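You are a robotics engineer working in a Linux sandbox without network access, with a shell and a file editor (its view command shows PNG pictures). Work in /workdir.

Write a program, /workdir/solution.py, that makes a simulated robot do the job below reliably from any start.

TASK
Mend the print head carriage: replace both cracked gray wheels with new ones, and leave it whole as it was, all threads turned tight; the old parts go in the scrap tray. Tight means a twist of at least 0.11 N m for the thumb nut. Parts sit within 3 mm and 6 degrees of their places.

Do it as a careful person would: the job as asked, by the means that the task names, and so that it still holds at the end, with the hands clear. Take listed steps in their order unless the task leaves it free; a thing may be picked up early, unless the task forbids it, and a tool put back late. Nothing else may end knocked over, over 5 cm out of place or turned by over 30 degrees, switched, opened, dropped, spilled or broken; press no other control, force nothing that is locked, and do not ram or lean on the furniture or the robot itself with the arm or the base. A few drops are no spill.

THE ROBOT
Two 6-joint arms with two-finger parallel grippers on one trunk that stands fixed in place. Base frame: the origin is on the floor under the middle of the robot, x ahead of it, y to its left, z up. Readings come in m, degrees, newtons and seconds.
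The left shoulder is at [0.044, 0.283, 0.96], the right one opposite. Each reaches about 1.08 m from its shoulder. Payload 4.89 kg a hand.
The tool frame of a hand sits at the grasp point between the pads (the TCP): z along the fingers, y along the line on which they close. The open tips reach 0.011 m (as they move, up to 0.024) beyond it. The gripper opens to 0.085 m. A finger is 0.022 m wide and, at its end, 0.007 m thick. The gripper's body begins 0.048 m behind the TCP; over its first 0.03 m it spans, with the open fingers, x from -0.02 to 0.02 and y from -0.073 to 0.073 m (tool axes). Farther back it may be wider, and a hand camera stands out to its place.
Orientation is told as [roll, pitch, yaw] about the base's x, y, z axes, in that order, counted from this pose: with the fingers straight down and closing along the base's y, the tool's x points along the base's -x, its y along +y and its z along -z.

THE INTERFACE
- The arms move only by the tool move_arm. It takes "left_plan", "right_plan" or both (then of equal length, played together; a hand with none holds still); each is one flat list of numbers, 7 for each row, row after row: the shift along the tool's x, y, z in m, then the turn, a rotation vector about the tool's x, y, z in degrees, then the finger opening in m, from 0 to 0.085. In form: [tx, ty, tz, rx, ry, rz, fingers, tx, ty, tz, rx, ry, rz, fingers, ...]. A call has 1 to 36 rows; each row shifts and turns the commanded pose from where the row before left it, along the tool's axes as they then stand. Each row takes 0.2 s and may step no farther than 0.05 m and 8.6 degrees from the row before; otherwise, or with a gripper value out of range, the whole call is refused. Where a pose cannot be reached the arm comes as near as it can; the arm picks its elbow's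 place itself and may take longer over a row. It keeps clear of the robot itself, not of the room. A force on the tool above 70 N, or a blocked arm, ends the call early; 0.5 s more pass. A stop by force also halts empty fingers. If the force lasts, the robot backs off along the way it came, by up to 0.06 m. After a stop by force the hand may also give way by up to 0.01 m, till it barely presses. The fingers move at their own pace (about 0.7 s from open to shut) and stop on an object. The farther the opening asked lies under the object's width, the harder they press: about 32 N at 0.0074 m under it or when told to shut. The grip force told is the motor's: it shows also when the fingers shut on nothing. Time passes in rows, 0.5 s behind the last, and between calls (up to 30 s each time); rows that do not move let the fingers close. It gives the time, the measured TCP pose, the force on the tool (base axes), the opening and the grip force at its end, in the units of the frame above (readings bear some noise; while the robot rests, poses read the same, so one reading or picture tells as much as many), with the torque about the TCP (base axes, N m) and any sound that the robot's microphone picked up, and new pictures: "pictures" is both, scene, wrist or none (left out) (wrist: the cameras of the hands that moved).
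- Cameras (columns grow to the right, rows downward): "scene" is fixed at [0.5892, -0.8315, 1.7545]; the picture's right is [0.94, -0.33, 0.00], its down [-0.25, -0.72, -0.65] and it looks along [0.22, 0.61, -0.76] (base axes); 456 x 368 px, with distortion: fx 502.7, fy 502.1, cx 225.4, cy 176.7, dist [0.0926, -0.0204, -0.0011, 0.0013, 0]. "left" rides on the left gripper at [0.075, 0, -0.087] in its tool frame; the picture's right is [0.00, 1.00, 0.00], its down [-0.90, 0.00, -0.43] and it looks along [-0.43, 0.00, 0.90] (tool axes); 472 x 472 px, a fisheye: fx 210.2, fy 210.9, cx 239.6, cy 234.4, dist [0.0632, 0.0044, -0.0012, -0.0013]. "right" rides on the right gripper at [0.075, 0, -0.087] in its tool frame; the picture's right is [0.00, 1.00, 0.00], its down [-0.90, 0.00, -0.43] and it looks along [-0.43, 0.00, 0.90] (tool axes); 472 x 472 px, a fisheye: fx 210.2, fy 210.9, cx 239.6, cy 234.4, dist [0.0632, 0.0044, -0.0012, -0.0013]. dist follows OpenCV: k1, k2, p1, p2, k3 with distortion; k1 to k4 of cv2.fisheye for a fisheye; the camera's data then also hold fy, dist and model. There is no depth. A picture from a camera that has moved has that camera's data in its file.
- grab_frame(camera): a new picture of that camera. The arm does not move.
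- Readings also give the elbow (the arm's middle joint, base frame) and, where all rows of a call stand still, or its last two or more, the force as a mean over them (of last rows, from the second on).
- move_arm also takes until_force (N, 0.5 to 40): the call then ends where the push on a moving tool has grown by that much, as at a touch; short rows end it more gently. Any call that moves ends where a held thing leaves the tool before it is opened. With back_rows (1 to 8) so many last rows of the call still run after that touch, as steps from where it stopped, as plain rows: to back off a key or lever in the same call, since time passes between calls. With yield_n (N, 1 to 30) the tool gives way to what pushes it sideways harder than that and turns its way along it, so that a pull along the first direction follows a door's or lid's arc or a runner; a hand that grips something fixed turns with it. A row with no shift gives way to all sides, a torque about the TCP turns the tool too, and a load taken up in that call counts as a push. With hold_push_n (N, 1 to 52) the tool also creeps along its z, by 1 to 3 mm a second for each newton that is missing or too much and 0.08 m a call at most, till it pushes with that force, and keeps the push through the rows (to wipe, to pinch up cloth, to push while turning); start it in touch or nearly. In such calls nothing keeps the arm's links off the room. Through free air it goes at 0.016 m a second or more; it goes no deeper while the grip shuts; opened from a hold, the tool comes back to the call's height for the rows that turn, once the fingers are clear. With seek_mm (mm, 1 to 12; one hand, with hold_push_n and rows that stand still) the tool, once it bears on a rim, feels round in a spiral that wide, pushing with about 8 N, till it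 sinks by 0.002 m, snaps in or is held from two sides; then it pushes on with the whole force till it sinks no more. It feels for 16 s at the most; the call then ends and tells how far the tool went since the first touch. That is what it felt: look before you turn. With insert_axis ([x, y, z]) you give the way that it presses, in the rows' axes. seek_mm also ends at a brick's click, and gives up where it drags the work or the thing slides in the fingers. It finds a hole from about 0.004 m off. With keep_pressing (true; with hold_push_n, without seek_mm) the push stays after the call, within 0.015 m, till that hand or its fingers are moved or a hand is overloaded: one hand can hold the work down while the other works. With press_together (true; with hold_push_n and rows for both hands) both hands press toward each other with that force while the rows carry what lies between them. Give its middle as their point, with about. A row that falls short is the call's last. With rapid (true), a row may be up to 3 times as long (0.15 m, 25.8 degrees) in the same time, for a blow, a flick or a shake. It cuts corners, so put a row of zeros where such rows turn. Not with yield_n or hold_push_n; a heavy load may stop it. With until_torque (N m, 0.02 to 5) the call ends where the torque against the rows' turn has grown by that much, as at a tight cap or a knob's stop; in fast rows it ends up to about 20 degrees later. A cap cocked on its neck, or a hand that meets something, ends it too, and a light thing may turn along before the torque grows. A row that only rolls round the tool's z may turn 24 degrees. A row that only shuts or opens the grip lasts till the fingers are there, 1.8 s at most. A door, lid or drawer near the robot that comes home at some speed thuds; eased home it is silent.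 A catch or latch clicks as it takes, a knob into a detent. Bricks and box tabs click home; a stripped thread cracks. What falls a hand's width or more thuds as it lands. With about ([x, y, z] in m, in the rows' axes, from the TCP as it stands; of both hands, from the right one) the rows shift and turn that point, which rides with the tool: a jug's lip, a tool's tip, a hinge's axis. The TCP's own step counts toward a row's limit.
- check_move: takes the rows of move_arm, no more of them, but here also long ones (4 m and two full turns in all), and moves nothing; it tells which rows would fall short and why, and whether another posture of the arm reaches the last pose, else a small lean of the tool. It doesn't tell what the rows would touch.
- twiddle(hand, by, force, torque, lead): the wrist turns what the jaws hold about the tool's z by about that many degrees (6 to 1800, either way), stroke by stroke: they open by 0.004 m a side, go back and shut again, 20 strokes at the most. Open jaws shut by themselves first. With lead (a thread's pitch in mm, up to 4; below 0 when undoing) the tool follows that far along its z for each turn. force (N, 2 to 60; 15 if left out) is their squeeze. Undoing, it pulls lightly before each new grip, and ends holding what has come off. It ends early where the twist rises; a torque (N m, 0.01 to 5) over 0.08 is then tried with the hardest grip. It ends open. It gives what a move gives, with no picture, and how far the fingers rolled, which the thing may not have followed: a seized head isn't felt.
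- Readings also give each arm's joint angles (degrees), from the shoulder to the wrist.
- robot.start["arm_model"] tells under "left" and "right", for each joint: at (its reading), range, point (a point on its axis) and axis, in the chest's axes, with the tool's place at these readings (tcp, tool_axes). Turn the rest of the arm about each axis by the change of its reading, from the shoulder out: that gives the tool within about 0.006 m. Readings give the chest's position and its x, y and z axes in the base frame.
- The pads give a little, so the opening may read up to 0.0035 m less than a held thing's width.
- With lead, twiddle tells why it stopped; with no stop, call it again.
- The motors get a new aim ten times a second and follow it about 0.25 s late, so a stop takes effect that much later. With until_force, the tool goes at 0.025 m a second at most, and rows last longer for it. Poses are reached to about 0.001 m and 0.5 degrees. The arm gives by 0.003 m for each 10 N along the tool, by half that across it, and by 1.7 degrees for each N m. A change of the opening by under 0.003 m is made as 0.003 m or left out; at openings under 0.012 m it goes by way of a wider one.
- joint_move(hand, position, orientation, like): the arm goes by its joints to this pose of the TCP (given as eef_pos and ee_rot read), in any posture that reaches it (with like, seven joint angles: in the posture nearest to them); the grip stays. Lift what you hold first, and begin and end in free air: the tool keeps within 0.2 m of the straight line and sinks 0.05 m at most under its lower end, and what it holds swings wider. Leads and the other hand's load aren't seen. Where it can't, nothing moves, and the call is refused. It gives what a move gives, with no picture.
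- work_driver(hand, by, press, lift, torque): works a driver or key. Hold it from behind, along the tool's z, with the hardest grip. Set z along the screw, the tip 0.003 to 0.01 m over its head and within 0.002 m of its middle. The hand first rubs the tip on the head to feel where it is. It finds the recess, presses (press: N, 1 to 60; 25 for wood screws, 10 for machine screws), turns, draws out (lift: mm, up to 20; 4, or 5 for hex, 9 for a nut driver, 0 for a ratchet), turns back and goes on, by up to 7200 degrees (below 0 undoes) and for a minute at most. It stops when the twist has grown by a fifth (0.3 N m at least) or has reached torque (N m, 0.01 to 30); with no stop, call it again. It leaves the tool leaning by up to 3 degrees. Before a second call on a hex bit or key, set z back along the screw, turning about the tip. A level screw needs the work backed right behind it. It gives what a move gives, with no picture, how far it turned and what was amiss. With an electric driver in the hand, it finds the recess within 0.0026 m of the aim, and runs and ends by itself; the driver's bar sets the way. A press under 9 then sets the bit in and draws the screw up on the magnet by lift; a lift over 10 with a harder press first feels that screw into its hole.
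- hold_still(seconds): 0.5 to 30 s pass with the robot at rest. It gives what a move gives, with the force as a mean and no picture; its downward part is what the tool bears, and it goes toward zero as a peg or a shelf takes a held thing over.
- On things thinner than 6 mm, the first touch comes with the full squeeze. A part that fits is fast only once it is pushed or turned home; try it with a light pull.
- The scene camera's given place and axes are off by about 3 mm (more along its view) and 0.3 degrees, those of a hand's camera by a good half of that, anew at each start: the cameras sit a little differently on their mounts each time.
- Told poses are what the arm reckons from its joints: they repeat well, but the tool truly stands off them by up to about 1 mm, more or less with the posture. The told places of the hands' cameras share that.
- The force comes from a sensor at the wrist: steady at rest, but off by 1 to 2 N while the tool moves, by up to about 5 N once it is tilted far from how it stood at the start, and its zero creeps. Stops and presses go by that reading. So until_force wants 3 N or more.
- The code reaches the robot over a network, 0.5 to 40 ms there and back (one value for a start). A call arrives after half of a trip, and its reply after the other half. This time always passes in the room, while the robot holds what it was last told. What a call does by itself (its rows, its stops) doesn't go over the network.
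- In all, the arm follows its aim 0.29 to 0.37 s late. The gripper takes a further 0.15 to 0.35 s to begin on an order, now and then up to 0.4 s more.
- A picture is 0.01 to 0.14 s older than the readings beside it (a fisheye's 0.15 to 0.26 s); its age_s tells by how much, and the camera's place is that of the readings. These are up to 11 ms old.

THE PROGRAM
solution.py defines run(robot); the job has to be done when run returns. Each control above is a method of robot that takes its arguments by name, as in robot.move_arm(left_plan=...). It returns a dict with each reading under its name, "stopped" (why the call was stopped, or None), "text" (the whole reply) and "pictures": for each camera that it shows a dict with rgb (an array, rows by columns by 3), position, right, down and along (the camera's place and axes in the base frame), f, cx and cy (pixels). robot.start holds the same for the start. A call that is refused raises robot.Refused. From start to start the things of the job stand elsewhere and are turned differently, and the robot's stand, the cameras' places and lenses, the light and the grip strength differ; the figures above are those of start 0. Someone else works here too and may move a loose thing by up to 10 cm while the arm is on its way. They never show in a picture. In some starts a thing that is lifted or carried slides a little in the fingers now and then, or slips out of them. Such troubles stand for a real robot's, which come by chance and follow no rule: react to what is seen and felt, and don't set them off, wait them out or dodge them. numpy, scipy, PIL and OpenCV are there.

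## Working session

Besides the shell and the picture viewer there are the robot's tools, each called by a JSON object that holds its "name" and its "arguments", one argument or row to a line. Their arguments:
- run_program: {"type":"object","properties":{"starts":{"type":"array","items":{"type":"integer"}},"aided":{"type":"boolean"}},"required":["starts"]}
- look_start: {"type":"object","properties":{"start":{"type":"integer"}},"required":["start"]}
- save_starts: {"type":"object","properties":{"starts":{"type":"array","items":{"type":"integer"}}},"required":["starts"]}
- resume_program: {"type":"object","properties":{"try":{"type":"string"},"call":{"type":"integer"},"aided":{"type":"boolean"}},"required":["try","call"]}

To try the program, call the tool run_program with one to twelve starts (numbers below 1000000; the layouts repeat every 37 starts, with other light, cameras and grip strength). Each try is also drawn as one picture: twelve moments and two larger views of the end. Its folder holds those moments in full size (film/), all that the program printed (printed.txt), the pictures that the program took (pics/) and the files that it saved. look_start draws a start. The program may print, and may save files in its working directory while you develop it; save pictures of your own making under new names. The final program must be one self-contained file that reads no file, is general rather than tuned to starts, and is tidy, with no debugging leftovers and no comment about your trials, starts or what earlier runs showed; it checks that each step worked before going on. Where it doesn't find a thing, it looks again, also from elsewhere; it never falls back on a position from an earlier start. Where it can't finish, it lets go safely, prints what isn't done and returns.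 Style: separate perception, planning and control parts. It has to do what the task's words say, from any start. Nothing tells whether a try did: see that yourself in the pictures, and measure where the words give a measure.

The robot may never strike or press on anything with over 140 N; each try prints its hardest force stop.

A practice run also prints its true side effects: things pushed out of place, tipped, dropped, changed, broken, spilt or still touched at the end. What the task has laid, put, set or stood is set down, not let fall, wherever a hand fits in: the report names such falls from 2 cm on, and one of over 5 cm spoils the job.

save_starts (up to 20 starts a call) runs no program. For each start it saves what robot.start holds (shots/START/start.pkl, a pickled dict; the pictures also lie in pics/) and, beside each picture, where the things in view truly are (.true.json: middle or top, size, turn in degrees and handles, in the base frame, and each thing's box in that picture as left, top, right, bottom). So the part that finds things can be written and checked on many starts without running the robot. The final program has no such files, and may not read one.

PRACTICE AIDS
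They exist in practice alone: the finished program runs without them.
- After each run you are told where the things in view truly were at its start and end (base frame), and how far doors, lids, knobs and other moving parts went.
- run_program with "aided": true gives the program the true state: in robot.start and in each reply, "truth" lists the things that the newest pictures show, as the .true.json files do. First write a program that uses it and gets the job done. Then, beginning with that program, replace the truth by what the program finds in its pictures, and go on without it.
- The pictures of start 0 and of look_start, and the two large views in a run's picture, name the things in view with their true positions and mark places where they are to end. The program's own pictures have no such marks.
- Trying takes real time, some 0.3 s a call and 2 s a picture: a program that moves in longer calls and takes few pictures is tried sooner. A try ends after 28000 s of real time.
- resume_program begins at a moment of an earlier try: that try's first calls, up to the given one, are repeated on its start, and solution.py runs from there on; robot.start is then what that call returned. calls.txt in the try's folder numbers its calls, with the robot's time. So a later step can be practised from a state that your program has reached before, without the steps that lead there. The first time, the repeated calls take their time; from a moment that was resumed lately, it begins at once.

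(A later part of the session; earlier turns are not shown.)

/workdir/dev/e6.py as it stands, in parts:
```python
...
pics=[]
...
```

```bash
cd /workdir; cat dev/cam.py dev/fit.py dev/t2.py
```

```text
import numpy as np, cv2
def project(pic,P,pos=None,Rm=None):
    P=np.asarray(P,float)
    if Rm is None: Rm=np.array([pic['right'],pic['down'],pic['along']])
    if pos is None: pos=pic['position']
    q=(P-pos)@Rm.T
    d=pic['dist']
    if pic['model']=='fisheye':
        r=np.hypot(q[...,0],q[...,1])+1e-12; th=np.arctan2(r,q[...,2]); t2=th*th
        s=th*(1+t2*(d[0]+t2*(d[1]+t2*(d[2]+t2*d[3]))))/r
        x,y=q[...,0]*s,q[...,1]*s
    else:
        a,b=q[...,0]/q[...,2],q[...,1]/q[...,2]; r2=a*a+b*b
        k=1+r2*(d[0]+r2*(d[1]+r2*d[4]))
        x=a*k+2*d[2]*a*b+d[3]*(r2+2*a*a); y=b*k+d[2]*(r2+2*b*b)+2*d[3]*a*b
    return np.stack([pic['f']*x+pic['cx'],pic['fy']*y+pic['cy']],-1)
def ortho(pic,c,z,half,res,yaw=0):
    g=np.arange(-half,half+1e-9,res); X,Y=np.meshgrid(g,-g)
    a=np.radians(yaw)
    P=np.stack([c[0]+X*np.cos(a)-Y*np.sin(a),c[1]+X*np.sin(a)+Y*np.cos(a),np.full_like(X,z)],-1)
    uv=project(pic,P).astype(np.float32)
    return cv2.remap(pic['rgb'],uv[...,0],uv[...,1],cv2.INTER_CUBIC)
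import numpy as np, cv2, math
from scipy.spatial.transform import Rotation as Rot
from scipy.optimize import least_squares
R0=np.diag([-1.,1.,-1.])
def rot_of(rpy): return Rot.from_euler('xyz',rpy,degrees=True).as_matrix()@R0
class View:
    def __init__(s,pic,mount=None):
        s.pic=pic; s.img=pic['rgb'].astype(np.float32)
        s.p0=np.array(pic['position'],float)
        u,_,vt=np.linalg.svd(np.array([pic['right'],pic['down'],pic['along']],float)); s.A0=u@vt
        s.set(np.zeros(6) if mount is None else mount)
    def set(s,m):
        s.p=s.p0+s.A0.T@m[:3]; s.A=Rot.from_rotvec(m[3:]).as_matrix().T@s.A0
    def project(s,P):
        q=(np.asarray(P,float)-s.p)@s.A.T; pic=s.pic; d=pic['dist']
        if pic['model']=='fisheye':
            r=np.hypot(q[...,0],q[...,1])+1e-12; th=np.arctan2(r,q[...,2]); t2=th*th
            k=th*(1+t2*(d[0]+t2*(d[1]+t2*(d[2]+t2*d[3]))))/r
            x,y=q[...,0]*k,q[...,1]*k
        else:
            a,b=q[...,0]/q[...,2],q[...,1]/q[...,2]; r2=a*a+b*b
            k=1+r2*(d[0]+r2*(d[1]+r2*d[4]))
            x=a*k+2*d[2]*a*b+d[3]*(r2+2*a*a); y=b*k+d[2]*(r2+2*b*b)+2*d[3]*a*b
        return np.stack([pic['f']*x+pic['cx'],pic['fy']*y+pic['cy']],-1)
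    def sample(s,uv):
        uv=uv.astype(np.float32)
        return cv2.remap(s.img,uv[...,0],uv[...,1],cv2.INTER_CUBIC)
def lathe(profile,n=48):
    a=np.arange(n)*2*np.pi/n
    return np.array([[r*math.cos(t),r*math.sin(t),z] for r,z in profile for t in a])
def slab(w,h,rad,profile):
    pts=[]
    for inset,z in profile:
        for k,(sx,sy) in enumerate([(1,1),(-1,1),(-1,-1),(1,-1)]):
            for t in np.linspace(0,np.pi/2,7)+k*np.pi/2:
                pts.append([sx*(w/2-rad)+(rad-inset)*math.cos(t),sy*(h/2-rad)+(rad-inset)*math.sin(t),z])
    return np.array(pts)
def outline(view,P,step=1.5):
    """indices/weights of silhouette samples of the convex solid P, and image normals"""
    d=P.mean(0)-view.p; d/=np.linalg.norm(d)
    e1=np.cross(d,view.A[1]); e1/=np.linalg.norm(e1); e2=np.cross(d,e1)
    q=P-view.p; f=np.stack([q@e1,q@e2],-1)/(q@d)[:,None]*view.pic['f']
    h=cv2.convexHull(f.astype(np.float32),returnPoints=False)[:,0]
    i,j=h,np.roll(h,-1)
    ln=np.linalg.norm(f[j]-f[i],axis=1); cum=np.r_[0,np.cumsum(ln)]
    t=np.linspace(0,cum[-1],max(24,int(cum[-1]/step)),endpoint=False)
    k=np.searchsorted(cum,t,side='right')-1; w=((t-cum[k])/ln[k])[:,None]
    i,j=i[k],j[k]
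    X=P[i]*(1-w)+P[j]*w
    uv=view.project(X); tg=view.project(X+1e-3*(P[j]-P[i]))-uv
    n=np.stack([tg[:,1],-tg[:,0]],-1); n/=np.linalg.norm(n,axis=1,keepdims=True)
    n*=np.sign(np.sum(n*(uv-uv.mean(0))))
    return i,j,w,uv,n
def edges(view,uv,n,member,reach):
    s=np.arange(-reach-2.5,reach+2.51,0.25)
    prof=view.sample(uv[:,None]+s[None,:,None]*n[:,None])
    m=member(prof)
    k=8
    score=(m[:,:-2*k]*(1-m[:,2*k:]))*np.clip(m[:,k-3:-k-3]-m[:,k+3:len(s)-k+3],0,1)
    c=np.argmax(score*(1-0.3*np.abs(s[k:-k])/(reach+1)),1); r=np.arange(len(uv))
    q=score[r,c]; c=c+k
    din=prof[r,c-k]-prof[r,c+k]
    al=np.einsum('ijk,ik->ij',prof-prof[r,c+k][:,None],din)/(np.sum(din**2,1)[:,None]+1e-6)
    g=np.clip(al[:,:-1]-al[:,1:],0,None)**2; sm=(s[:-1]+s[1:])/2
    g=g*(np.abs(sm[None]-s[c][:,None])<=2)
    off=(g*sm).sum(1)/(g.sum(1)+1e-9)
    return uv+off[:,None]*n,q>0.25
def sig(x): return 1/(1+np.exp(-np.clip(x,-30,30)))
def blue(c): return sig(((c[...,2]-c[...,0])/(c.sum(-1)+20)-0.06)/0.03)
def orange(c): return sig(((c[...,0]-c[...,1])/(c.sum(-1)+20)-0.17)/0.02)
def place(P,x,y,z,a):
    c,s=math.cos(a),math.sin(a)
    return P@np.array([[c,s,0],[-s,c,0],[0,0,1]])+[x,y,z]
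def edges2(view,uv,n,member,reach):
    s=np.arange(-reach-2.5,reach+2.51,0.25)
    prof=view.sample(uv[:,None]+s[None,:,None]*n[:,None])
    m=member(prof)
    k=8
    score=(m[:,:-2*k]*(1-m[:,2*k:]))*np.clip(m[:,k-3:-k-3]-m[:,k+3:len(s)-k+3],0,1)
    c=np.argmax(score*(1-0.3*np.abs(s[k:-k])/(reach+1)),1); r=np.arange(len(uv))
    q=score[r,c]; c=c+k
    o=prof[r,c-k]; o=o/(np.linalg.norm(o,axis=1,keepdims=True)+1e-6)
    b=prof[r,c+k]; u=b-o*np.sum(b*o,1,keepdims=True)
    al=np.einsum('ijk,ik->ij',prof,u)
    g=np.clip(al[:,1:]-al[:,:-1],0,None)**3; sm=(s[:-1]+s[1:])/2
    g=g*(np.abs(sm[None]-s[c][:,None])<=2)
    off=(g*sm).sum(1)/(g.sum(1)+1e-9)
    return uv+off[:,None]*n,(q>0.25)&(np.linalg.norm(u,axis=1)>8)
import pickle,sys
sys.path.insert(0,'dev')
from fit import *
EDGE=edges2 if sys.argv[1]=='2' else edges
names='sx sy r amp zb zt w l rad hb bt bb oy'.split()
g0=np.array([0.028,0.0203,0.0124,0.0005,0.044,0.056,0.1,0.086,0.009,0.0095,0.001,0.001,0.0])
A=np.arange(80)*2*np.pi/80
def solids(g,smooth=False):
    sx,sy,r,amp,zb,zt,w,l,rad,hb,bt,bb,oy=g
    rr=r+(0 if smooth else amp)*np.cos(10*(A-np.pi/2))
    nut=np.vstack([np.c_[rr*np.cos(A),rr*np.sin(A),np.full(80,z)] for z in (zb,zt)])
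    out=[(nut+[x,y,0],orange) for x,y in ((sx,sy),(-sx,sy),(0,-sy))]
    out.append((slab(w,l,rad,[(bb,0),(0,bb),(0,hb-bt),(bt,hb)])+[0,oy,0],blue))
    return out
for st in (0,1,3,5,9,12,19,20,27,31,32):
    P=[p for p in pickle.load(open(f'runs/008_start{st}/pics.pkl','rb')) if p['tag']=='cal']
    car=[t for t in P[0]['truth'] if t['name']=='print head carriage'][0]
    views=[View(p['pic']) for p in P]
    x=np.r_[car['centre'][:2],0.74,np.radians(car['yaw']),np.zeros(6),g0]
    for it,reach in enumerate((6,4,3,2)):
        obs=[]
        for vi,v in enumerate(views):
            v.set(x[4:10])
            for si,((S,mem),(S2,_)) in enumerate(zip(solids(x[10:],True),solids(x[10:]))):
                i,j,w,uv,n=outline(v,place(S,*x[:4]))
                Q=place(S2,*x[:4]);uv=v.project(Q[i]*(1-w)+Q[j]*w)
                e,ok=EDGE(v,uv,n,mem,reach)
                obs.append((vi,si,i[ok],j[ok],w[ok],e[ok],n[ok]))
        def res(x,split=False):
            S=[place(s,*x[:4]) for s,_ in solids(x[10:])]
            for v in views:v.set(x[4:10])
            r=[np.sum((views[vi].project(S[si][i]*(1-w)+S[si][j]*w)-e)*n,1) for vi,si,i,j,w,e,n in obs]
            if split:return r
            return np.concatenate(r+[x[4:7]/0.002*0.5,x[7:10]/0.003*0.5,(x[10:]-g0)/0.001*(10 if it<2 else 1),[(x[2]-0.74)/1e-4]])
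        x=least_squares(res,x,loss='cauchy',f_scale=0.4,x_scale=1e-3,max_nfev=12).x
    rs=res(x,True)
    sh=np.array([np.linalg.lstsq(np.c_[o[-1],np.ones(len(r))],np.clip(r,-.7,.7),rcond=None)[0] for o,r in zip(obs,rs)]).reshape(len(views),4,3)
    print(st,np.round(x[:2]*1000-np.array(car['centre'][:2])*1000,1),(np.degrees(x[3])-car['yaw']).round(1),np.round(x[4:7]*1000,1),np.degrees(x[7:10]).round(2),'|',' '.join('%s %.2f'%(a,b*1000) for a,b in zip(names,x[10:])),'| med %.2f'%np.median(np.abs(np.concatenate(rs))),'shift rms nut %.2f base %.2f'%(np.sqrt((sh[:,:3,:2]**2).mean()),np.sqrt((sh[:,3,:2]**2).mean())))
```

```bash
cd /workdir; cat > dev/show.py <<'E'
import pickle,sys,numpy as np,cv2
from PIL import Image
f=sys.argv[1]; idx=[int(a) for a in sys.argv[2].split(',')] if len(sys.argv)>2 else None
P=pickle.load(open(f,'rb'))
if idx is None:
    for i,p in enumerate(P): print(i,p['tag'],p.get('pos'),p.get('rot'),p.get('w'))
else:
    sc=float(sys.argv[3]) if len(sys.argv)>3 else 1
    ims=[cv2.resize(np.pad(P[i]['pic']['rgb'],((0,472-P[i]['pic']['rgb'].shape[0]),(0,472-P[i]['pic']['rgb'].shape[1]),(0,0))),None,fx=sc,fy=sc,interpolation=cv2.INTER_CUBIC) for i in idx]
    n=min(len(ims),3 if sc<=1.3 else 2)
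    while len(ims)%n: ims.append(np.zeros_like(ims[0]))
    Image.fromarray(np.vstack([np.hstack(ims[k:k+n]) for k in range(0,len(ims),n)])).save('dev/m.png')
E
python dev/show.py runs/008_start7/pics.pkl; python dev/show.py runs/008_start7/pics.pkl 0,1,2,3,4,6; cat runs/008_start7/calls.txt | head -80; cat shots/0/pics/*left*.true.json | head -c 3000
```

```text
0 frame [0.6838, 0.2536, 0.8596] [0.0, -0.1, -0.1] 0.0852
1 hover [0.7063, 0.2262, 0.8394] [0.0, -0.1, -93.1] 0.032
2 gripped [0.7061, 0.2254, 0.816] [0.4, 0.0, -70.9] 0.0256
3 held [0.706, 0.2256, 0.8379] [0.4, 0.0, -70.9] 0.0256
4 held low [0.7004, 0.3701, 0.7711] [0.3, 0.3, -71.0] 0.0256
5 released [0.7003, 0.3699, 0.7666] [0.3, 0.3, -71.0] 0.0348
6 parked [0.6999, 0.3711, 0.8] [0.3, 0.3, -71.0] 0.0348
7 frame [0.6839, 0.2538, 0.8605] [0.1, 0.0, -0.1] 0.0348
8 hover [0.7019, 0.2831, 0.8397] [0.1, 0.3, 55.9] 0.0316
9 gripped [0.7016, 0.2815, 0.8163] [0.3, -0.1, 78.2] 0.0256
10 held [0.7015, 0.2815, 0.8382] [0.3, -0.1, 78.2] 0.0256
11 held low [0.6999, 0.4292, 0.7712] [0.0, -0.3, 78.1] 0.0256
12 released [0.7001, 0.4291, 0.7666] [0.0, -0.3, 78.2] 0.0348
13 parked [0.6994, 0.4299, 0.7998] [0.0, -0.3, 78.2] 0.0348
14 frame [0.6824, 0.2533, 0.8608] [-0.1, -0.1, -0.1] 0.0348
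15 hover [0.6652, 0.2476, 0.8409] [-0.2, -0.1, -12.9] 0.0316
16 gripped [0.6652, 0.2469, 0.8162] [0.0, -0.2, 9.1] 0.0252
17 held [0.6654, 0.2474, 0.8383] [0.0, -0.1, 9.1] 0.0252
18 held low [0.7017, 0.491, 0.8074] [0.3, -1.9, 9.1] 0.0248
19 released [0.7008, 0.4906, 0.8075] [0.1, -1.6, 9.1] 0.0352
20 parked [0.7004, 0.4906, 0.8051] [0.8, -2.1, 9.2] 0.036
21 frame [0.6856, 0.2508, 0.8604] [0.1, 0.6, 0.3] 0.0352
22 hover [0.7287, 0.4971, 0.8394] [0.0, 0.7, 12.9] 0.0244
23 gripped [0.7285, 0.4968, 0.8116] [0.0, 0.7, 12.9] 0.014
24 held [0.729, 0.4971, 0.8395] [0.0, 0.7, 12.9] 0.014
25 held low [0.801, 0.2403, 0.8075] [-0.2, 0.0, 12.9] 0.014
26 released [0.8028, 0.2406, 0.8085] [-0.2, 0.0, 13.0] 0.024
27 parked [0.8023, 0.2405, 0.8077] [-0.2, -0.5, 13.0] 0.0244
28 frame [0.7202, 0.4955, 0.8373] [0.0, -0.1, -0.1] 0.024
29 hover [0.8199, 0.2163, 0.8322] [-0.1, 0.0, -60.8] 0.0212
30 around [0.8201, 0.2157, 0.8071] [-0.3, 0.0, -60.7] 0.0224
31 gripped [0.8204, 0.2153, 0.808] [0.2, 0.1, -60.9] 0.0044
32 held [0.8191, 0.2165, 0.8296] [0.0, 0.2, -60.9] 0.0044
33 held low [0.7229, 0.1395, 0.8083] [0.3, 0.4, -60.9] 0.0044
34 released [0.7237, 0.1397, 0.8082] [0.6, 0.1, -60.9] 0.022
35 parked [0.7218, 0.139, 0.8075] [0.9, -0.1, -60.9] 0.0228
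36 frame [0.7925, 0.2387, 0.8395] [0.1, -0.1, 0.0] 0.022
37 hover [0.7105, 0.1959, 0.8341] [0.0, -0.2, 84.7] 0.022
38 around [0.7111, 0.1961, 0.8073] [0.2, 0.1, 85.0] 0.0228
39 gripped [0.7112, 0.1961, 0.8078] [0.0, 0.2, 84.9] 0.0072
40 held [0.7111, 0.196, 0.8311] [0.2, 0.1, 85.0] 0.006
41 held low [0.7199, 0.0898, 0.7702] [0.2, 0.1, 85.0] 0.006
42 released [0.7202, 0.0897, 0.7646] [0.2, 0.1, 85.0] 0.022
43 parked [0.7197, 0.0907, 0.7996] [0.2, 0.1, 85.0] 0.022
44 frame [0.6957, 0.1657, 0.8397] [0.1, -0.1, 0.0] 0.022
45 hover [0.7211, 0.1418, 0.8355] [0.1, 0.2, -62.7] 0.034
46 around [0.7223, 0.1406, 0.7907] [0.5, 0.1, -63.1] 0.0408
47 gripped [0.7223, 0.1406, 0.7909] [0.4, 0.0, -63.3] 0.0408
48 held [0.7227, 0.1419, 0.807] [0.7, -0.4, -63.2] 0.0168
49 held low [0.7801, 0.1383, 0.8065] [-1.4, 0.4, -63.4] 0.0188
50 released [0.7799, 0.1397, 0.8066] [-0.9, 0.2, -63.4] 0.034
51 parked [0.7797, 0.1393, 0.8058] [-1.2, 0.1, -63.4] 0.0348
52 frame [0.6954, 0.1658, 0.8398] [-0.2, -0.1, 0.2] 0.0336
53 hover [0.744, 0.1883, 0.8344] [-0.1, 0.3, -78.0] 0.0336
54 around [0.7444, 0.1881, 0.7849] [0.0, 0.2, -78.1] 0.0336
55 gripped [0.7442, 0.1878, 0.7851] [0.1, 0.1, -78.1] 0.024
56 held [0.7445, 0.1881, 0.8311] [0.1, 0.2, -78.1] 0.024
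57 held low [0.7802, 0.081, 0.7755] [0.4, -0.4, -78.1] 0.0228
58 released [0.78, 0.0809, 0.775] [0.1, 0.2, -78.0] 0.0344
59 parked [0.7794, 0.0799, 0.8004] [0.1, 0.2, -78.0] 0.0344
60 bare [0.7392, 0.1527, 0.8612] [0.3, 0.1, 0.1] 0.0852
61 bare [0.779, 0.1532, 0.8306] [0.3, 0.3, 0.0] 0.0852
62 bare [0.739, 0.1532, 0.8312] [0.4, -0.4, 90.2] 0.0852
63 bare [0.7396, 0.1527, 0.8315] [-0.6, 0.3, -90.2] 0.0852
64 side [0.6791, 0.1533, 0.8014] [0.2, -34.8, -0.1] 0.0852
65 survey [0.8005, 0.2493, 0.9611] [0.4, 0.3, -0.2] 0.0852
66 scene [0.6009, 0.449, 1.0036] [0.4, 0.2, -0.2] 0.0852
1 2.6 s move_arm
2 2.7 s grab_frame
3 6.1 s move_arm
4 6.1 s grab_frame
5 7.8 s move_arm
6 10.8 s move_arm
7 11.8 s move_arm
8 13.0 s move_arm
9 14.9 s move_arm
10 16.2 s move_arm
11 19.8 s move_arm
12 23.6 s move_arm
13 27.3 s move_arm
14 31.3 s move_arm
15 34.9 s move_arm
16 38.7 s move_arm
17 42.4 s move_arm
18 46.2 s move_arm
19 49.8 s move_arm
20 53.6 s move_arm
21 57.3 s move_arm
22 61.1 s move_arm
23 64.7 s move_arm
24 66.3 s move_arm
25 69.0 s move_arm
26 70.2 s move_arm
27 71.4 s move_arm
28 71.4 s grab_frame
29 73.3 s move_arm
30 75.3 s move_arm
31 75.3 s grab_frame
32 77.8 s move_arm
33 79.4 s move_arm
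34 79.4 s grab_frame
35 80.9 s move_arm
36 82.2 s move_arm
37 82.2 s grab_frame
38 83.4 s move_arm
39 83.4 s grab_frame
40 84.7 s move_arm
41 87.3 s move_arm
42 87.3 s grab_frame
43 89.7 s move_arm
44 89.8 s grab_frame
45 91.4 s move_arm
46 94.2 s move_arm
47 95.2 s move_arm
48 96.7 s move_arm
49 99.7 s move_arm
50 100.9 s move_arm
51 104.5 s move_arm
52 108.4 s move_arm
53 112.0 s move_arm
54 115.8 s move_arm
55 119.5 s move_arm
56 123.3 s move_arm
57 126.9 s move_arm
58 130.7 s move_arm
59 134.3 s move_arm
60 138.2 s move_arm
61 141.8 s move_arm
62 145.6 s move_arm
63 149.3 s move_arm
64 150.9 s move_arm
65 152.3 s move_arm
66 153.5 s move_arm
67 154.8 s move_arm
68 154.8 s grab_frame
69 156.6 s move_arm
70 158.6 s move_arm
71 158.7 s grab_frame
72 161.1 s move_arm
73 162.7 s move_arm
74 162.7 s grab_frame
75 164.4 s move_arm
76 165.6 s move_arm
77 165.6 s grab_frame
78 166.9 s move_arm
79 166.9 s grab_frame
80 168.1 s move_arm
{"time_s": 0.0, "things": [{"name": "print head carriage", "centre": [0.835, -0.085, 0.769], "size": [0.1, 0.086, 0.058], "yaw": -93.0, "tilt": 0, "foot_top_z": [0.74, 0.798], "box": [88, 249, 134, 292]}, {"name": "roller wheel", "centre": [0.754, 0.113, 0.745], "size": [0.024, 0.024, 0.011], "yaw": -133.0, "tilt": 0, "foot_top_z": [0.74, 0.751], "box": [181, 230, 193, 242]}, {"name": "roller wheel", "centre": [0.866, 0.218, 0.745], "size": [0.024, 0.024, 0.011], "yaw": 111.0, "tilt": 0, "foot_top_z": [0.74, 0.751], "box": [236, 278, 247, 288]}, {"name": "roller wheel", "centre": [0.815, -0.084, 0.764], "size": [0.024, 0.024, 0.011], "yaw": -93.0, "tilt": 0, "foot_top_z": [0.759, 0.77], "box": [100, 259, 110, 270]}, {"name": "front plate", "centre": [0.835, -0.085, 0.79], "size": [0.073, 0.058, 0.019], "yaw": -93.0, "tilt": 0, "foot_top_z": [0.781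, 0.8], "box": [93, 265, 120, 291]}, {"name": "thumb nut", "centre": [0.857, -0.058, 0.79], "size": [0.026, 0.026, 0.012], "yaw": -93.0, "tilt": 0, "foot_top_z": [0.784, 0.796], "box": [108, 281, 121, 294]}, {"name": "thumb nut", "centre": [0.854, -0.114, 0.79], "size": [0.026, 0.026, 0.012], "yaw": -93.0, "tilt": 0, "foot_top_z": [0.784, 0.796], "box": [87, 279, 99, 291]}, {"name": "thumb nut", "centre": [0.815, -0.084, 0.79], "size": [0.026, 0.026, 0.012], "yaw": -93.0, "tilt": 0, "foot_top_z": [0.784, 0.796], "box": [92, 265, 105, 278]}, {"name": "cracked gray wheel", "centre": [0.857, -0.058, 0.764], "size": [0.024, 0.024, 0.011], "yaw": -93.0, "tilt": 0, "foot_top_z": [0.759, 0.77], "box": [114, 275, 125, 286]}, {"name": "cracked gray wheel", "centre": [0.854, -0.114, 0.764], "size": [0.024, 0.024, 0.011], "yaw": -93.0, "tilt": 0, "foot_top_z": [0.759, 0.77]}, {"name": "scrap tray inside", "top": [0.84, -0.24, 0.744], "size": [0.1, 0.075], "yaw": -90.0}, {"name": "scrap tray", "centre": [0.84, -0.24, 0.751], "size": [0.11, 0.085, 0.022], "yaw": -90.0, "tilt": 0, "foot_top_z": [0.74, 0.762], "box": [42, 250, 85, 284]}]}
```

View /workdir/dev/m.png

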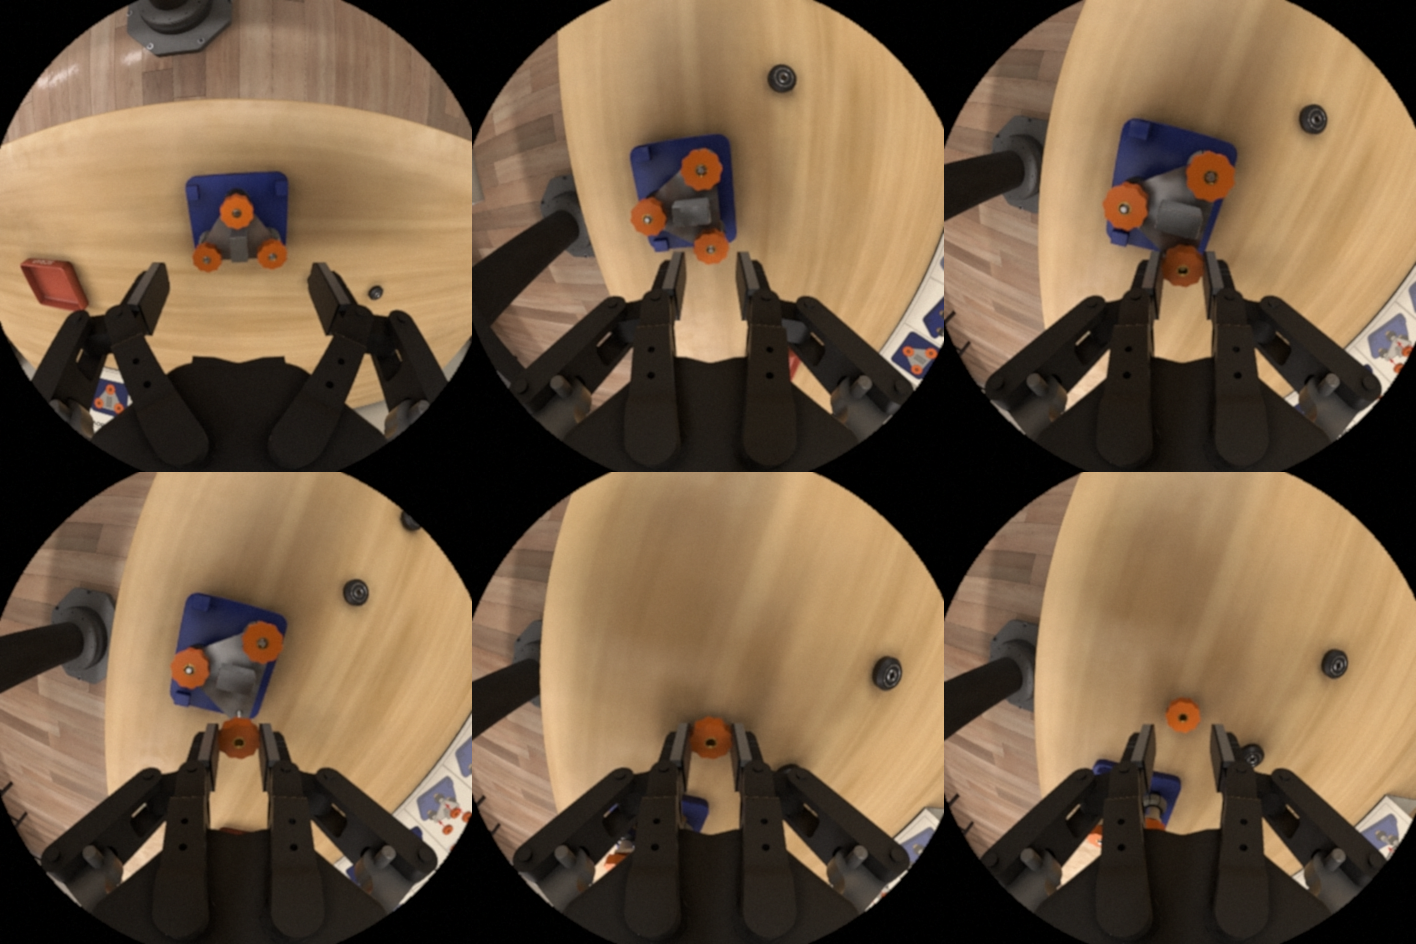

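```bash
cd /workdir; python - <<'E'
import pickle,numpy as np
from PIL import Image
rows=[]
for st in (0,20,27):
    P=pickle.load(open(f'runs/008_start{st}/pics.pkl','rb'))
    rows.append(np.hstack([p['pic']['rgb'] for p in P if p['tag']=='survey']))
Image.fromarray(np.vstack(rows)).save('dev/m.png')
print({k:v for k,v in P[0]['pic'].items() if k!='rgb'})
s=pickle.load(open('shots/0/start.pkl','rb')); print(s.keys()); print(s['arm_model']['left'])
E
ls runs/008_start0/pics | head; cat runs/008_start0/pics/$(ls runs/008_start0/pics | grep json | head -1)
```

```text
{'position': array([0.7236, 0.4492, 1.0471]), 'right': array([ 8.0e-04,  1.0e+00, -1.5e-03]), 'down': array([ 9.045e-01, -1.000e-04,  4.265e-01]), 'along': array([ 0.4265, -0.0018, -0.9045]), 'f': 210.2, 'cx': 239.6, 'cy': 234.4, 'fy': 210.9, 'dist': array([ 0.0632,  0.0044, -0.0012, -0.0013]), 'model': 'fisheye', 'age_s': 0.18}
dict_keys(['stopped', 'text', 't', 'left_eef_pos', 'left_ee_rot', 'left_force', 'left_wrist_torque', 'left_grip_width', 'left_grasp_force', 'left_joint angles', 'left_elbow', 'right_eef_pos', 'right_ee_rot', 'right_force', 'right_wrist_torque', 'right_grip_width', 'right_grasp_force', 'right_joint angles', 'right_elbow', 'chest position', 'chest axes', 'pictures', 'arm_model'])
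{'at': [6.77, 18.36, 0.01, 86.31, 104.67, 89.99, 6.78], 'range': [[-170.0, 170.0], [-95.0, 112.0], [0.0, 0.0], [2.0, 164.0], [-66.0, 273.0], [-170.0, 170.0], [-175.0, 175.0]], 'point': [[0.06, 0.42, 0.0], [0.0437, 0.283, 0.0], [0.0437, 0.283, 0.0], [0.1921, 0.3973, 0.4034], [0.5687, 0.3525, 0.3041], [0.5537, 0.2264, 0.3041], [0.653, 0.2146, 0.2041]], 'axis': [[0.0, 0.0, -1.0], [0.1179, 0.993, 0.0], [0.0, 0.0, 0.0], [0.1179, 0.993, 0.0], [-0.1179, -0.993, 0.0], [0.993, -0.1179, 0.0001], [-0.0001, 0.0002, 1.0]], 'slides': [False, False, False, False, False, False, False], 'tcp': [0.653, 0.2146, 0.0621], 'tool_axes': [[-1.0, -0.0001, -0.0001], [-0.0001, 1.0, -0.0002], [0.0001, -0.0002, -1.0]]}
000_left.json
000_left.png
000_right.json
000_right.png
000_scene.json
000_scene.png
005_left.json
005_left.png
007_left.json
007_left.png
{"position": [0.5764, 0.2134, 1.1094], "right": [0.0001, 1.0, -0.0007], "down": [0.9026, 0.0002, 0.4304], "along": [0.4304, -0.0008, -0.9026], "f": 210.2, "cx": 239.6, "cy": 234.4, "fy": 210.9, "dist": [0.0632, 0.0044, -0.0012, -0.0013], "model": "fisheye", "age_s": 0.246}
```

View /workdir/dev/m.png

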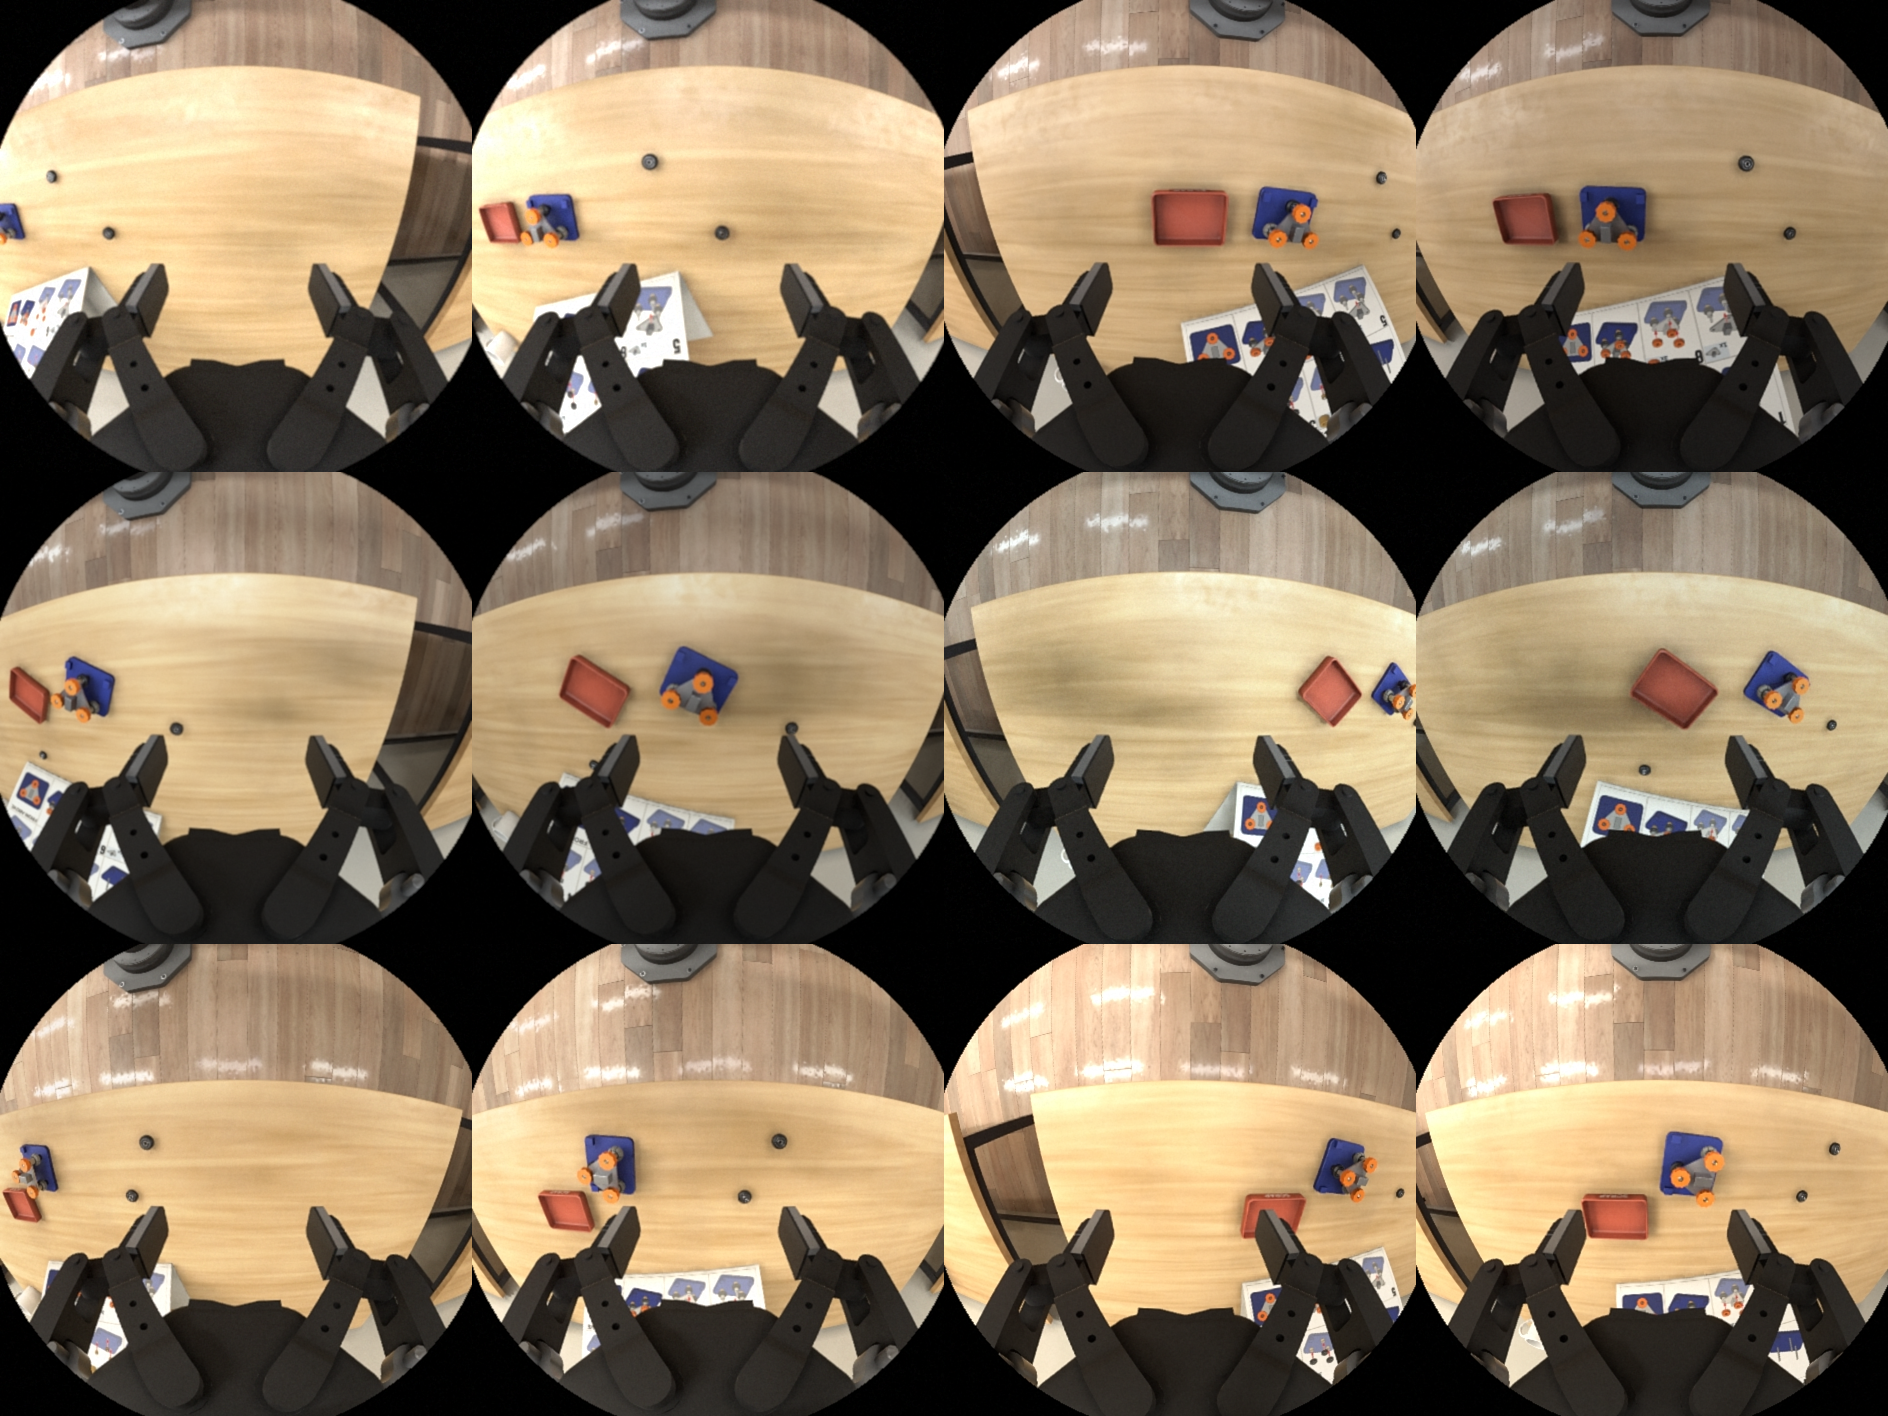

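```bash
cd /workdir; python - <<'E'
import json,glob,numpy as np
for st in range(37):
    th={}
    for f in glob.glob(f'shots/{st}/pics/*.true.json'):
        for t in json.load(open(f))['things']:
            th[(t['name'],tuple(t.get('centre',t.get('top'))))]=t
    T=list(th.values())
    if st==0: print(set(t['name'] for t in T)); print([t for t in T if 'lea' in t['name'] or 'card' in t['name']])
    card=[t for t in T if 'lea' in t['name'] or 'card' in t['name']]
    car=[t for t in T if t['name']=='print head carriage'][0]
    wh=[t for t in T if t['name']=='roller wheel' and t['centre'][2]<0.75]
    tr=[t for t in T if t['name']=='scrap tray'][0]
    if not card: print(st,'no card'); continue
    c=card[0]; a=np.radians(c['yaw']); ex=np.array([np.cos(a),np.sin(a)]); ey=np.array([-ex[1],ex[0]])
    loc=lambda t:np.round([(np.array(t['centre'][:2])-c['centre'][:2])@ex,(np.array(t['centre'][:2])-c['centre'][:2])@ey],2)
    rL=lambda t:round(float(np.hypot(t['centre'][0]-.06,t['centre'][1]-.42)),2); rR=lambda t:round(float(np.hypot(t['centre'][0]-.06,t['centre'][1]+.42)),2)
    print(st,c['centre'][:2],c['yaw'],'car',loc(car),rL(car),rR(car),'wh',[(*loc(w),rL(w),rR(w)) for w in wh],'tray',loc(tr),rL(tr),rR(tr))
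E
```

```text
{'scrap tray', 'roller wheel', 'scrap tray inside', 'cracked gray wheel', 'front plate', 'print head carriage', 'thumb nut'}
[]
0 no cardTraceback (most recent call last):
  File "<stdin>", line 12, in <module>
IndexError: list index out of range
```

```bash
cd /workdir; python - <<'E'
import json,glob,numpy as np
names={}
for st in range(37):
    for f in glob.glob(f'shots/{st}/pics/*.true.json'):
        for t in json.load(open(f))['things']:
            names.setdefault(t['name'],set()).add(st)
print({k:len(v) for k,v in names.items()})
import pickle
for st in (0,1,3,5,9,12,19,20,27,31,32):
    P=pickle.load(open(f'runs/008_start{st}/pics.pkl','rb'))
    print(st,{(t['name'],tuple(t['centre']),tuple(t['size']),t['yaw']) for p in P for t in p['truth'] if t['name'] not in ('scrap tray', 'roller wheel', 'scrap tray inside', 'cracked gray wheel', 'front plate', 'print head carriage', 'thumb nut','aluminum spacer')})
E
python - <<'E'
from PIL import Image
import numpy as np
ims=[np.array(Image.open(f'/workdir/shots/{s}/pics/000_scene.png').convert('RGB')) for s in (0,20,35,11)]
Image.fromarray(np.vstack([np.hstack(ims[:2]),np.hstack(ims[2:])])).resize((1824,1472),Image.BICUBIC).save('/workdir/dev/m.png')
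E
```

```text
{'print head carriage': 37, 'roller wheel': 37, 'front plate': 37, 'thumb nut': 37, 'cracked gray wheel': 37, 'scrap tray inside': 34, 'scrap tray': 20, 'brass spacer': 18, 'aluminum spacer': 25}
0 {('leaflet', (1.1, -0.024, 0.873), (0.42, 0.193, 0.265), -71.0), ('brass spacer', (0.857, -0.058, 0.754), (0.012, 0.012, 0.009), -93.0), ('brass spacer', (0.815, -0.084, 0.754), (0.012, 0.012, 0.009), -93.0), ('brass spacer', (0.854, -0.114, 0.754), (0.012, 0.012, 0.009), -93.0)}
1 {('brass spacer', (0.782, 0.273, 0.754), (0.012, 0.012, 0.009), -67.0), ('brass spacer', (0.804, 0.222, 0.754), (0.012, 0.012, 0.009), -67.0), ('brass spacer', (0.756, 0.232, 0.754), (0.012, 0.012, 0.009), -67.0)}
3 {('brass spacer', (0.664, 0.164, 0.754), (0.012, 0.012, 0.009), -61.0), ('brass spacer', (0.642, 0.12, 0.754), (0.012, 0.012, 0.009), -61.0), ('leaflet', (1.029, 0.11, 0.873), (0.42, 0.193, 0.265), -71.0), ('brass spacer', (0.691, 0.115, 0.754), (0.012, 0.012, 0.009), -61.0)}
5 {('brass spacer', (0.779, 0.143, 0.754), (0.012, 0.012, 0.009), -155.0), ('brass spacer', (0.821, 0.118, 0.754), (0.012, 0.012, 0.009), -155.0), ('brass spacer', (0.77, 0.095, 0.754), (0.012, 0.012, 0.009), -155.0), ('leaflet', (1.129, 0.252, 0.873), (0.42, 0.193, 0.265), -72.0)}
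9 {('brass spacer', (0.82, 0.24, 0.754), (0.012, 0.012, 0.009), -44.0), ('leaflet', (1.055, 0.226, 0.873), (0.42, 0.193, 0.265), -71.0), ('brass spacer', (0.772, 0.23, 0.754), (0.012, 0.012, 0.009), -44.0), ('brass spacer', (0.78, 0.279, 0.754), (0.012, 0.012, 0.009), -44.0)}
12 {('brass spacer', (0.792, 0.498, 0.754), (0.012, 0.012, 0.009), -75.0), ('brass spacer', (0.806, 0.444, 0.754), (0.012, 0.012, 0.009), -75.0), ('leaflet', (1.088, 0.069, 0.873), (0.42, 0.193, 0.265), -78.0), ('brass spacer', (0.76, 0.461, 0.754), (0.012, 0.012, 0.009), -75.0)}
19 {('brass spacer', (0.917, 0.483, 0.754), (0.012, 0.012, 0.009), -113.0), ('brass spacer', (0.895, 0.432, 0.754), (0.012, 0.012, 0.009), -113.0), ('brass spacer', (0.868, 0.473, 0.754), (0.012, 0.012, 0.009), -113.0)}
20 {('leaflet', (1.196, 0.031, 0.873), (0.42, 0.193, 0.265), -108.0), ('brass spacer', (0.814, 0.192, 0.754), (0.012, 0.012, 0.009), -117.0), ('brass spacer', (0.862, 0.199, 0.754), (0.012, 0.012, 0.009), -117.0)}
27 {('brass spacer', (0.877, 0.049, 0.754), (0.012, 0.012, 0.009), -7.0), ('leaflet', (1.203, 0.109, 0.873), (0.42, 0.193, 0.265), -81.0), ('brass spacer', (0.845, 0.011, 0.754), (0.012, 0.012, 0.009), -7.0), ('brass spacer', (0.821, 0.055, 0.754), (0.012, 0.012, 0.009), -7.0)}
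31 {('brass spacer', (0.706, 0.095, 0.754), (0.012, 0.012, 0.009), -114.0), ('brass spacer', (0.658, 0.086, 0.754), (0.012, 0.012, 0.009), -114.0), ('brass spacer', (0.683, 0.044, 0.754), (0.012, 0.012, 0.009), -114.0), ('leaflet', (1.127, 0.07, 0.873), (0.42, 0.193, 0.265), -95.0)}
32 {('brass spacer', (0.729, 0.328, 0.754), (0.012, 0.012, 0.009), -133.0), ('leaflet', (1.002, 0.024, 0.873), (0.42, 0.193, 0.265), -97.0), ('brass spacer', (0.777, 0.321, 0.754), (0.012, 0.012, 0.009), -133.0), ('brass spacer', (0.739, 0.28, 0.754), (0.012, 0.012, 0.009), -133.0)}
```

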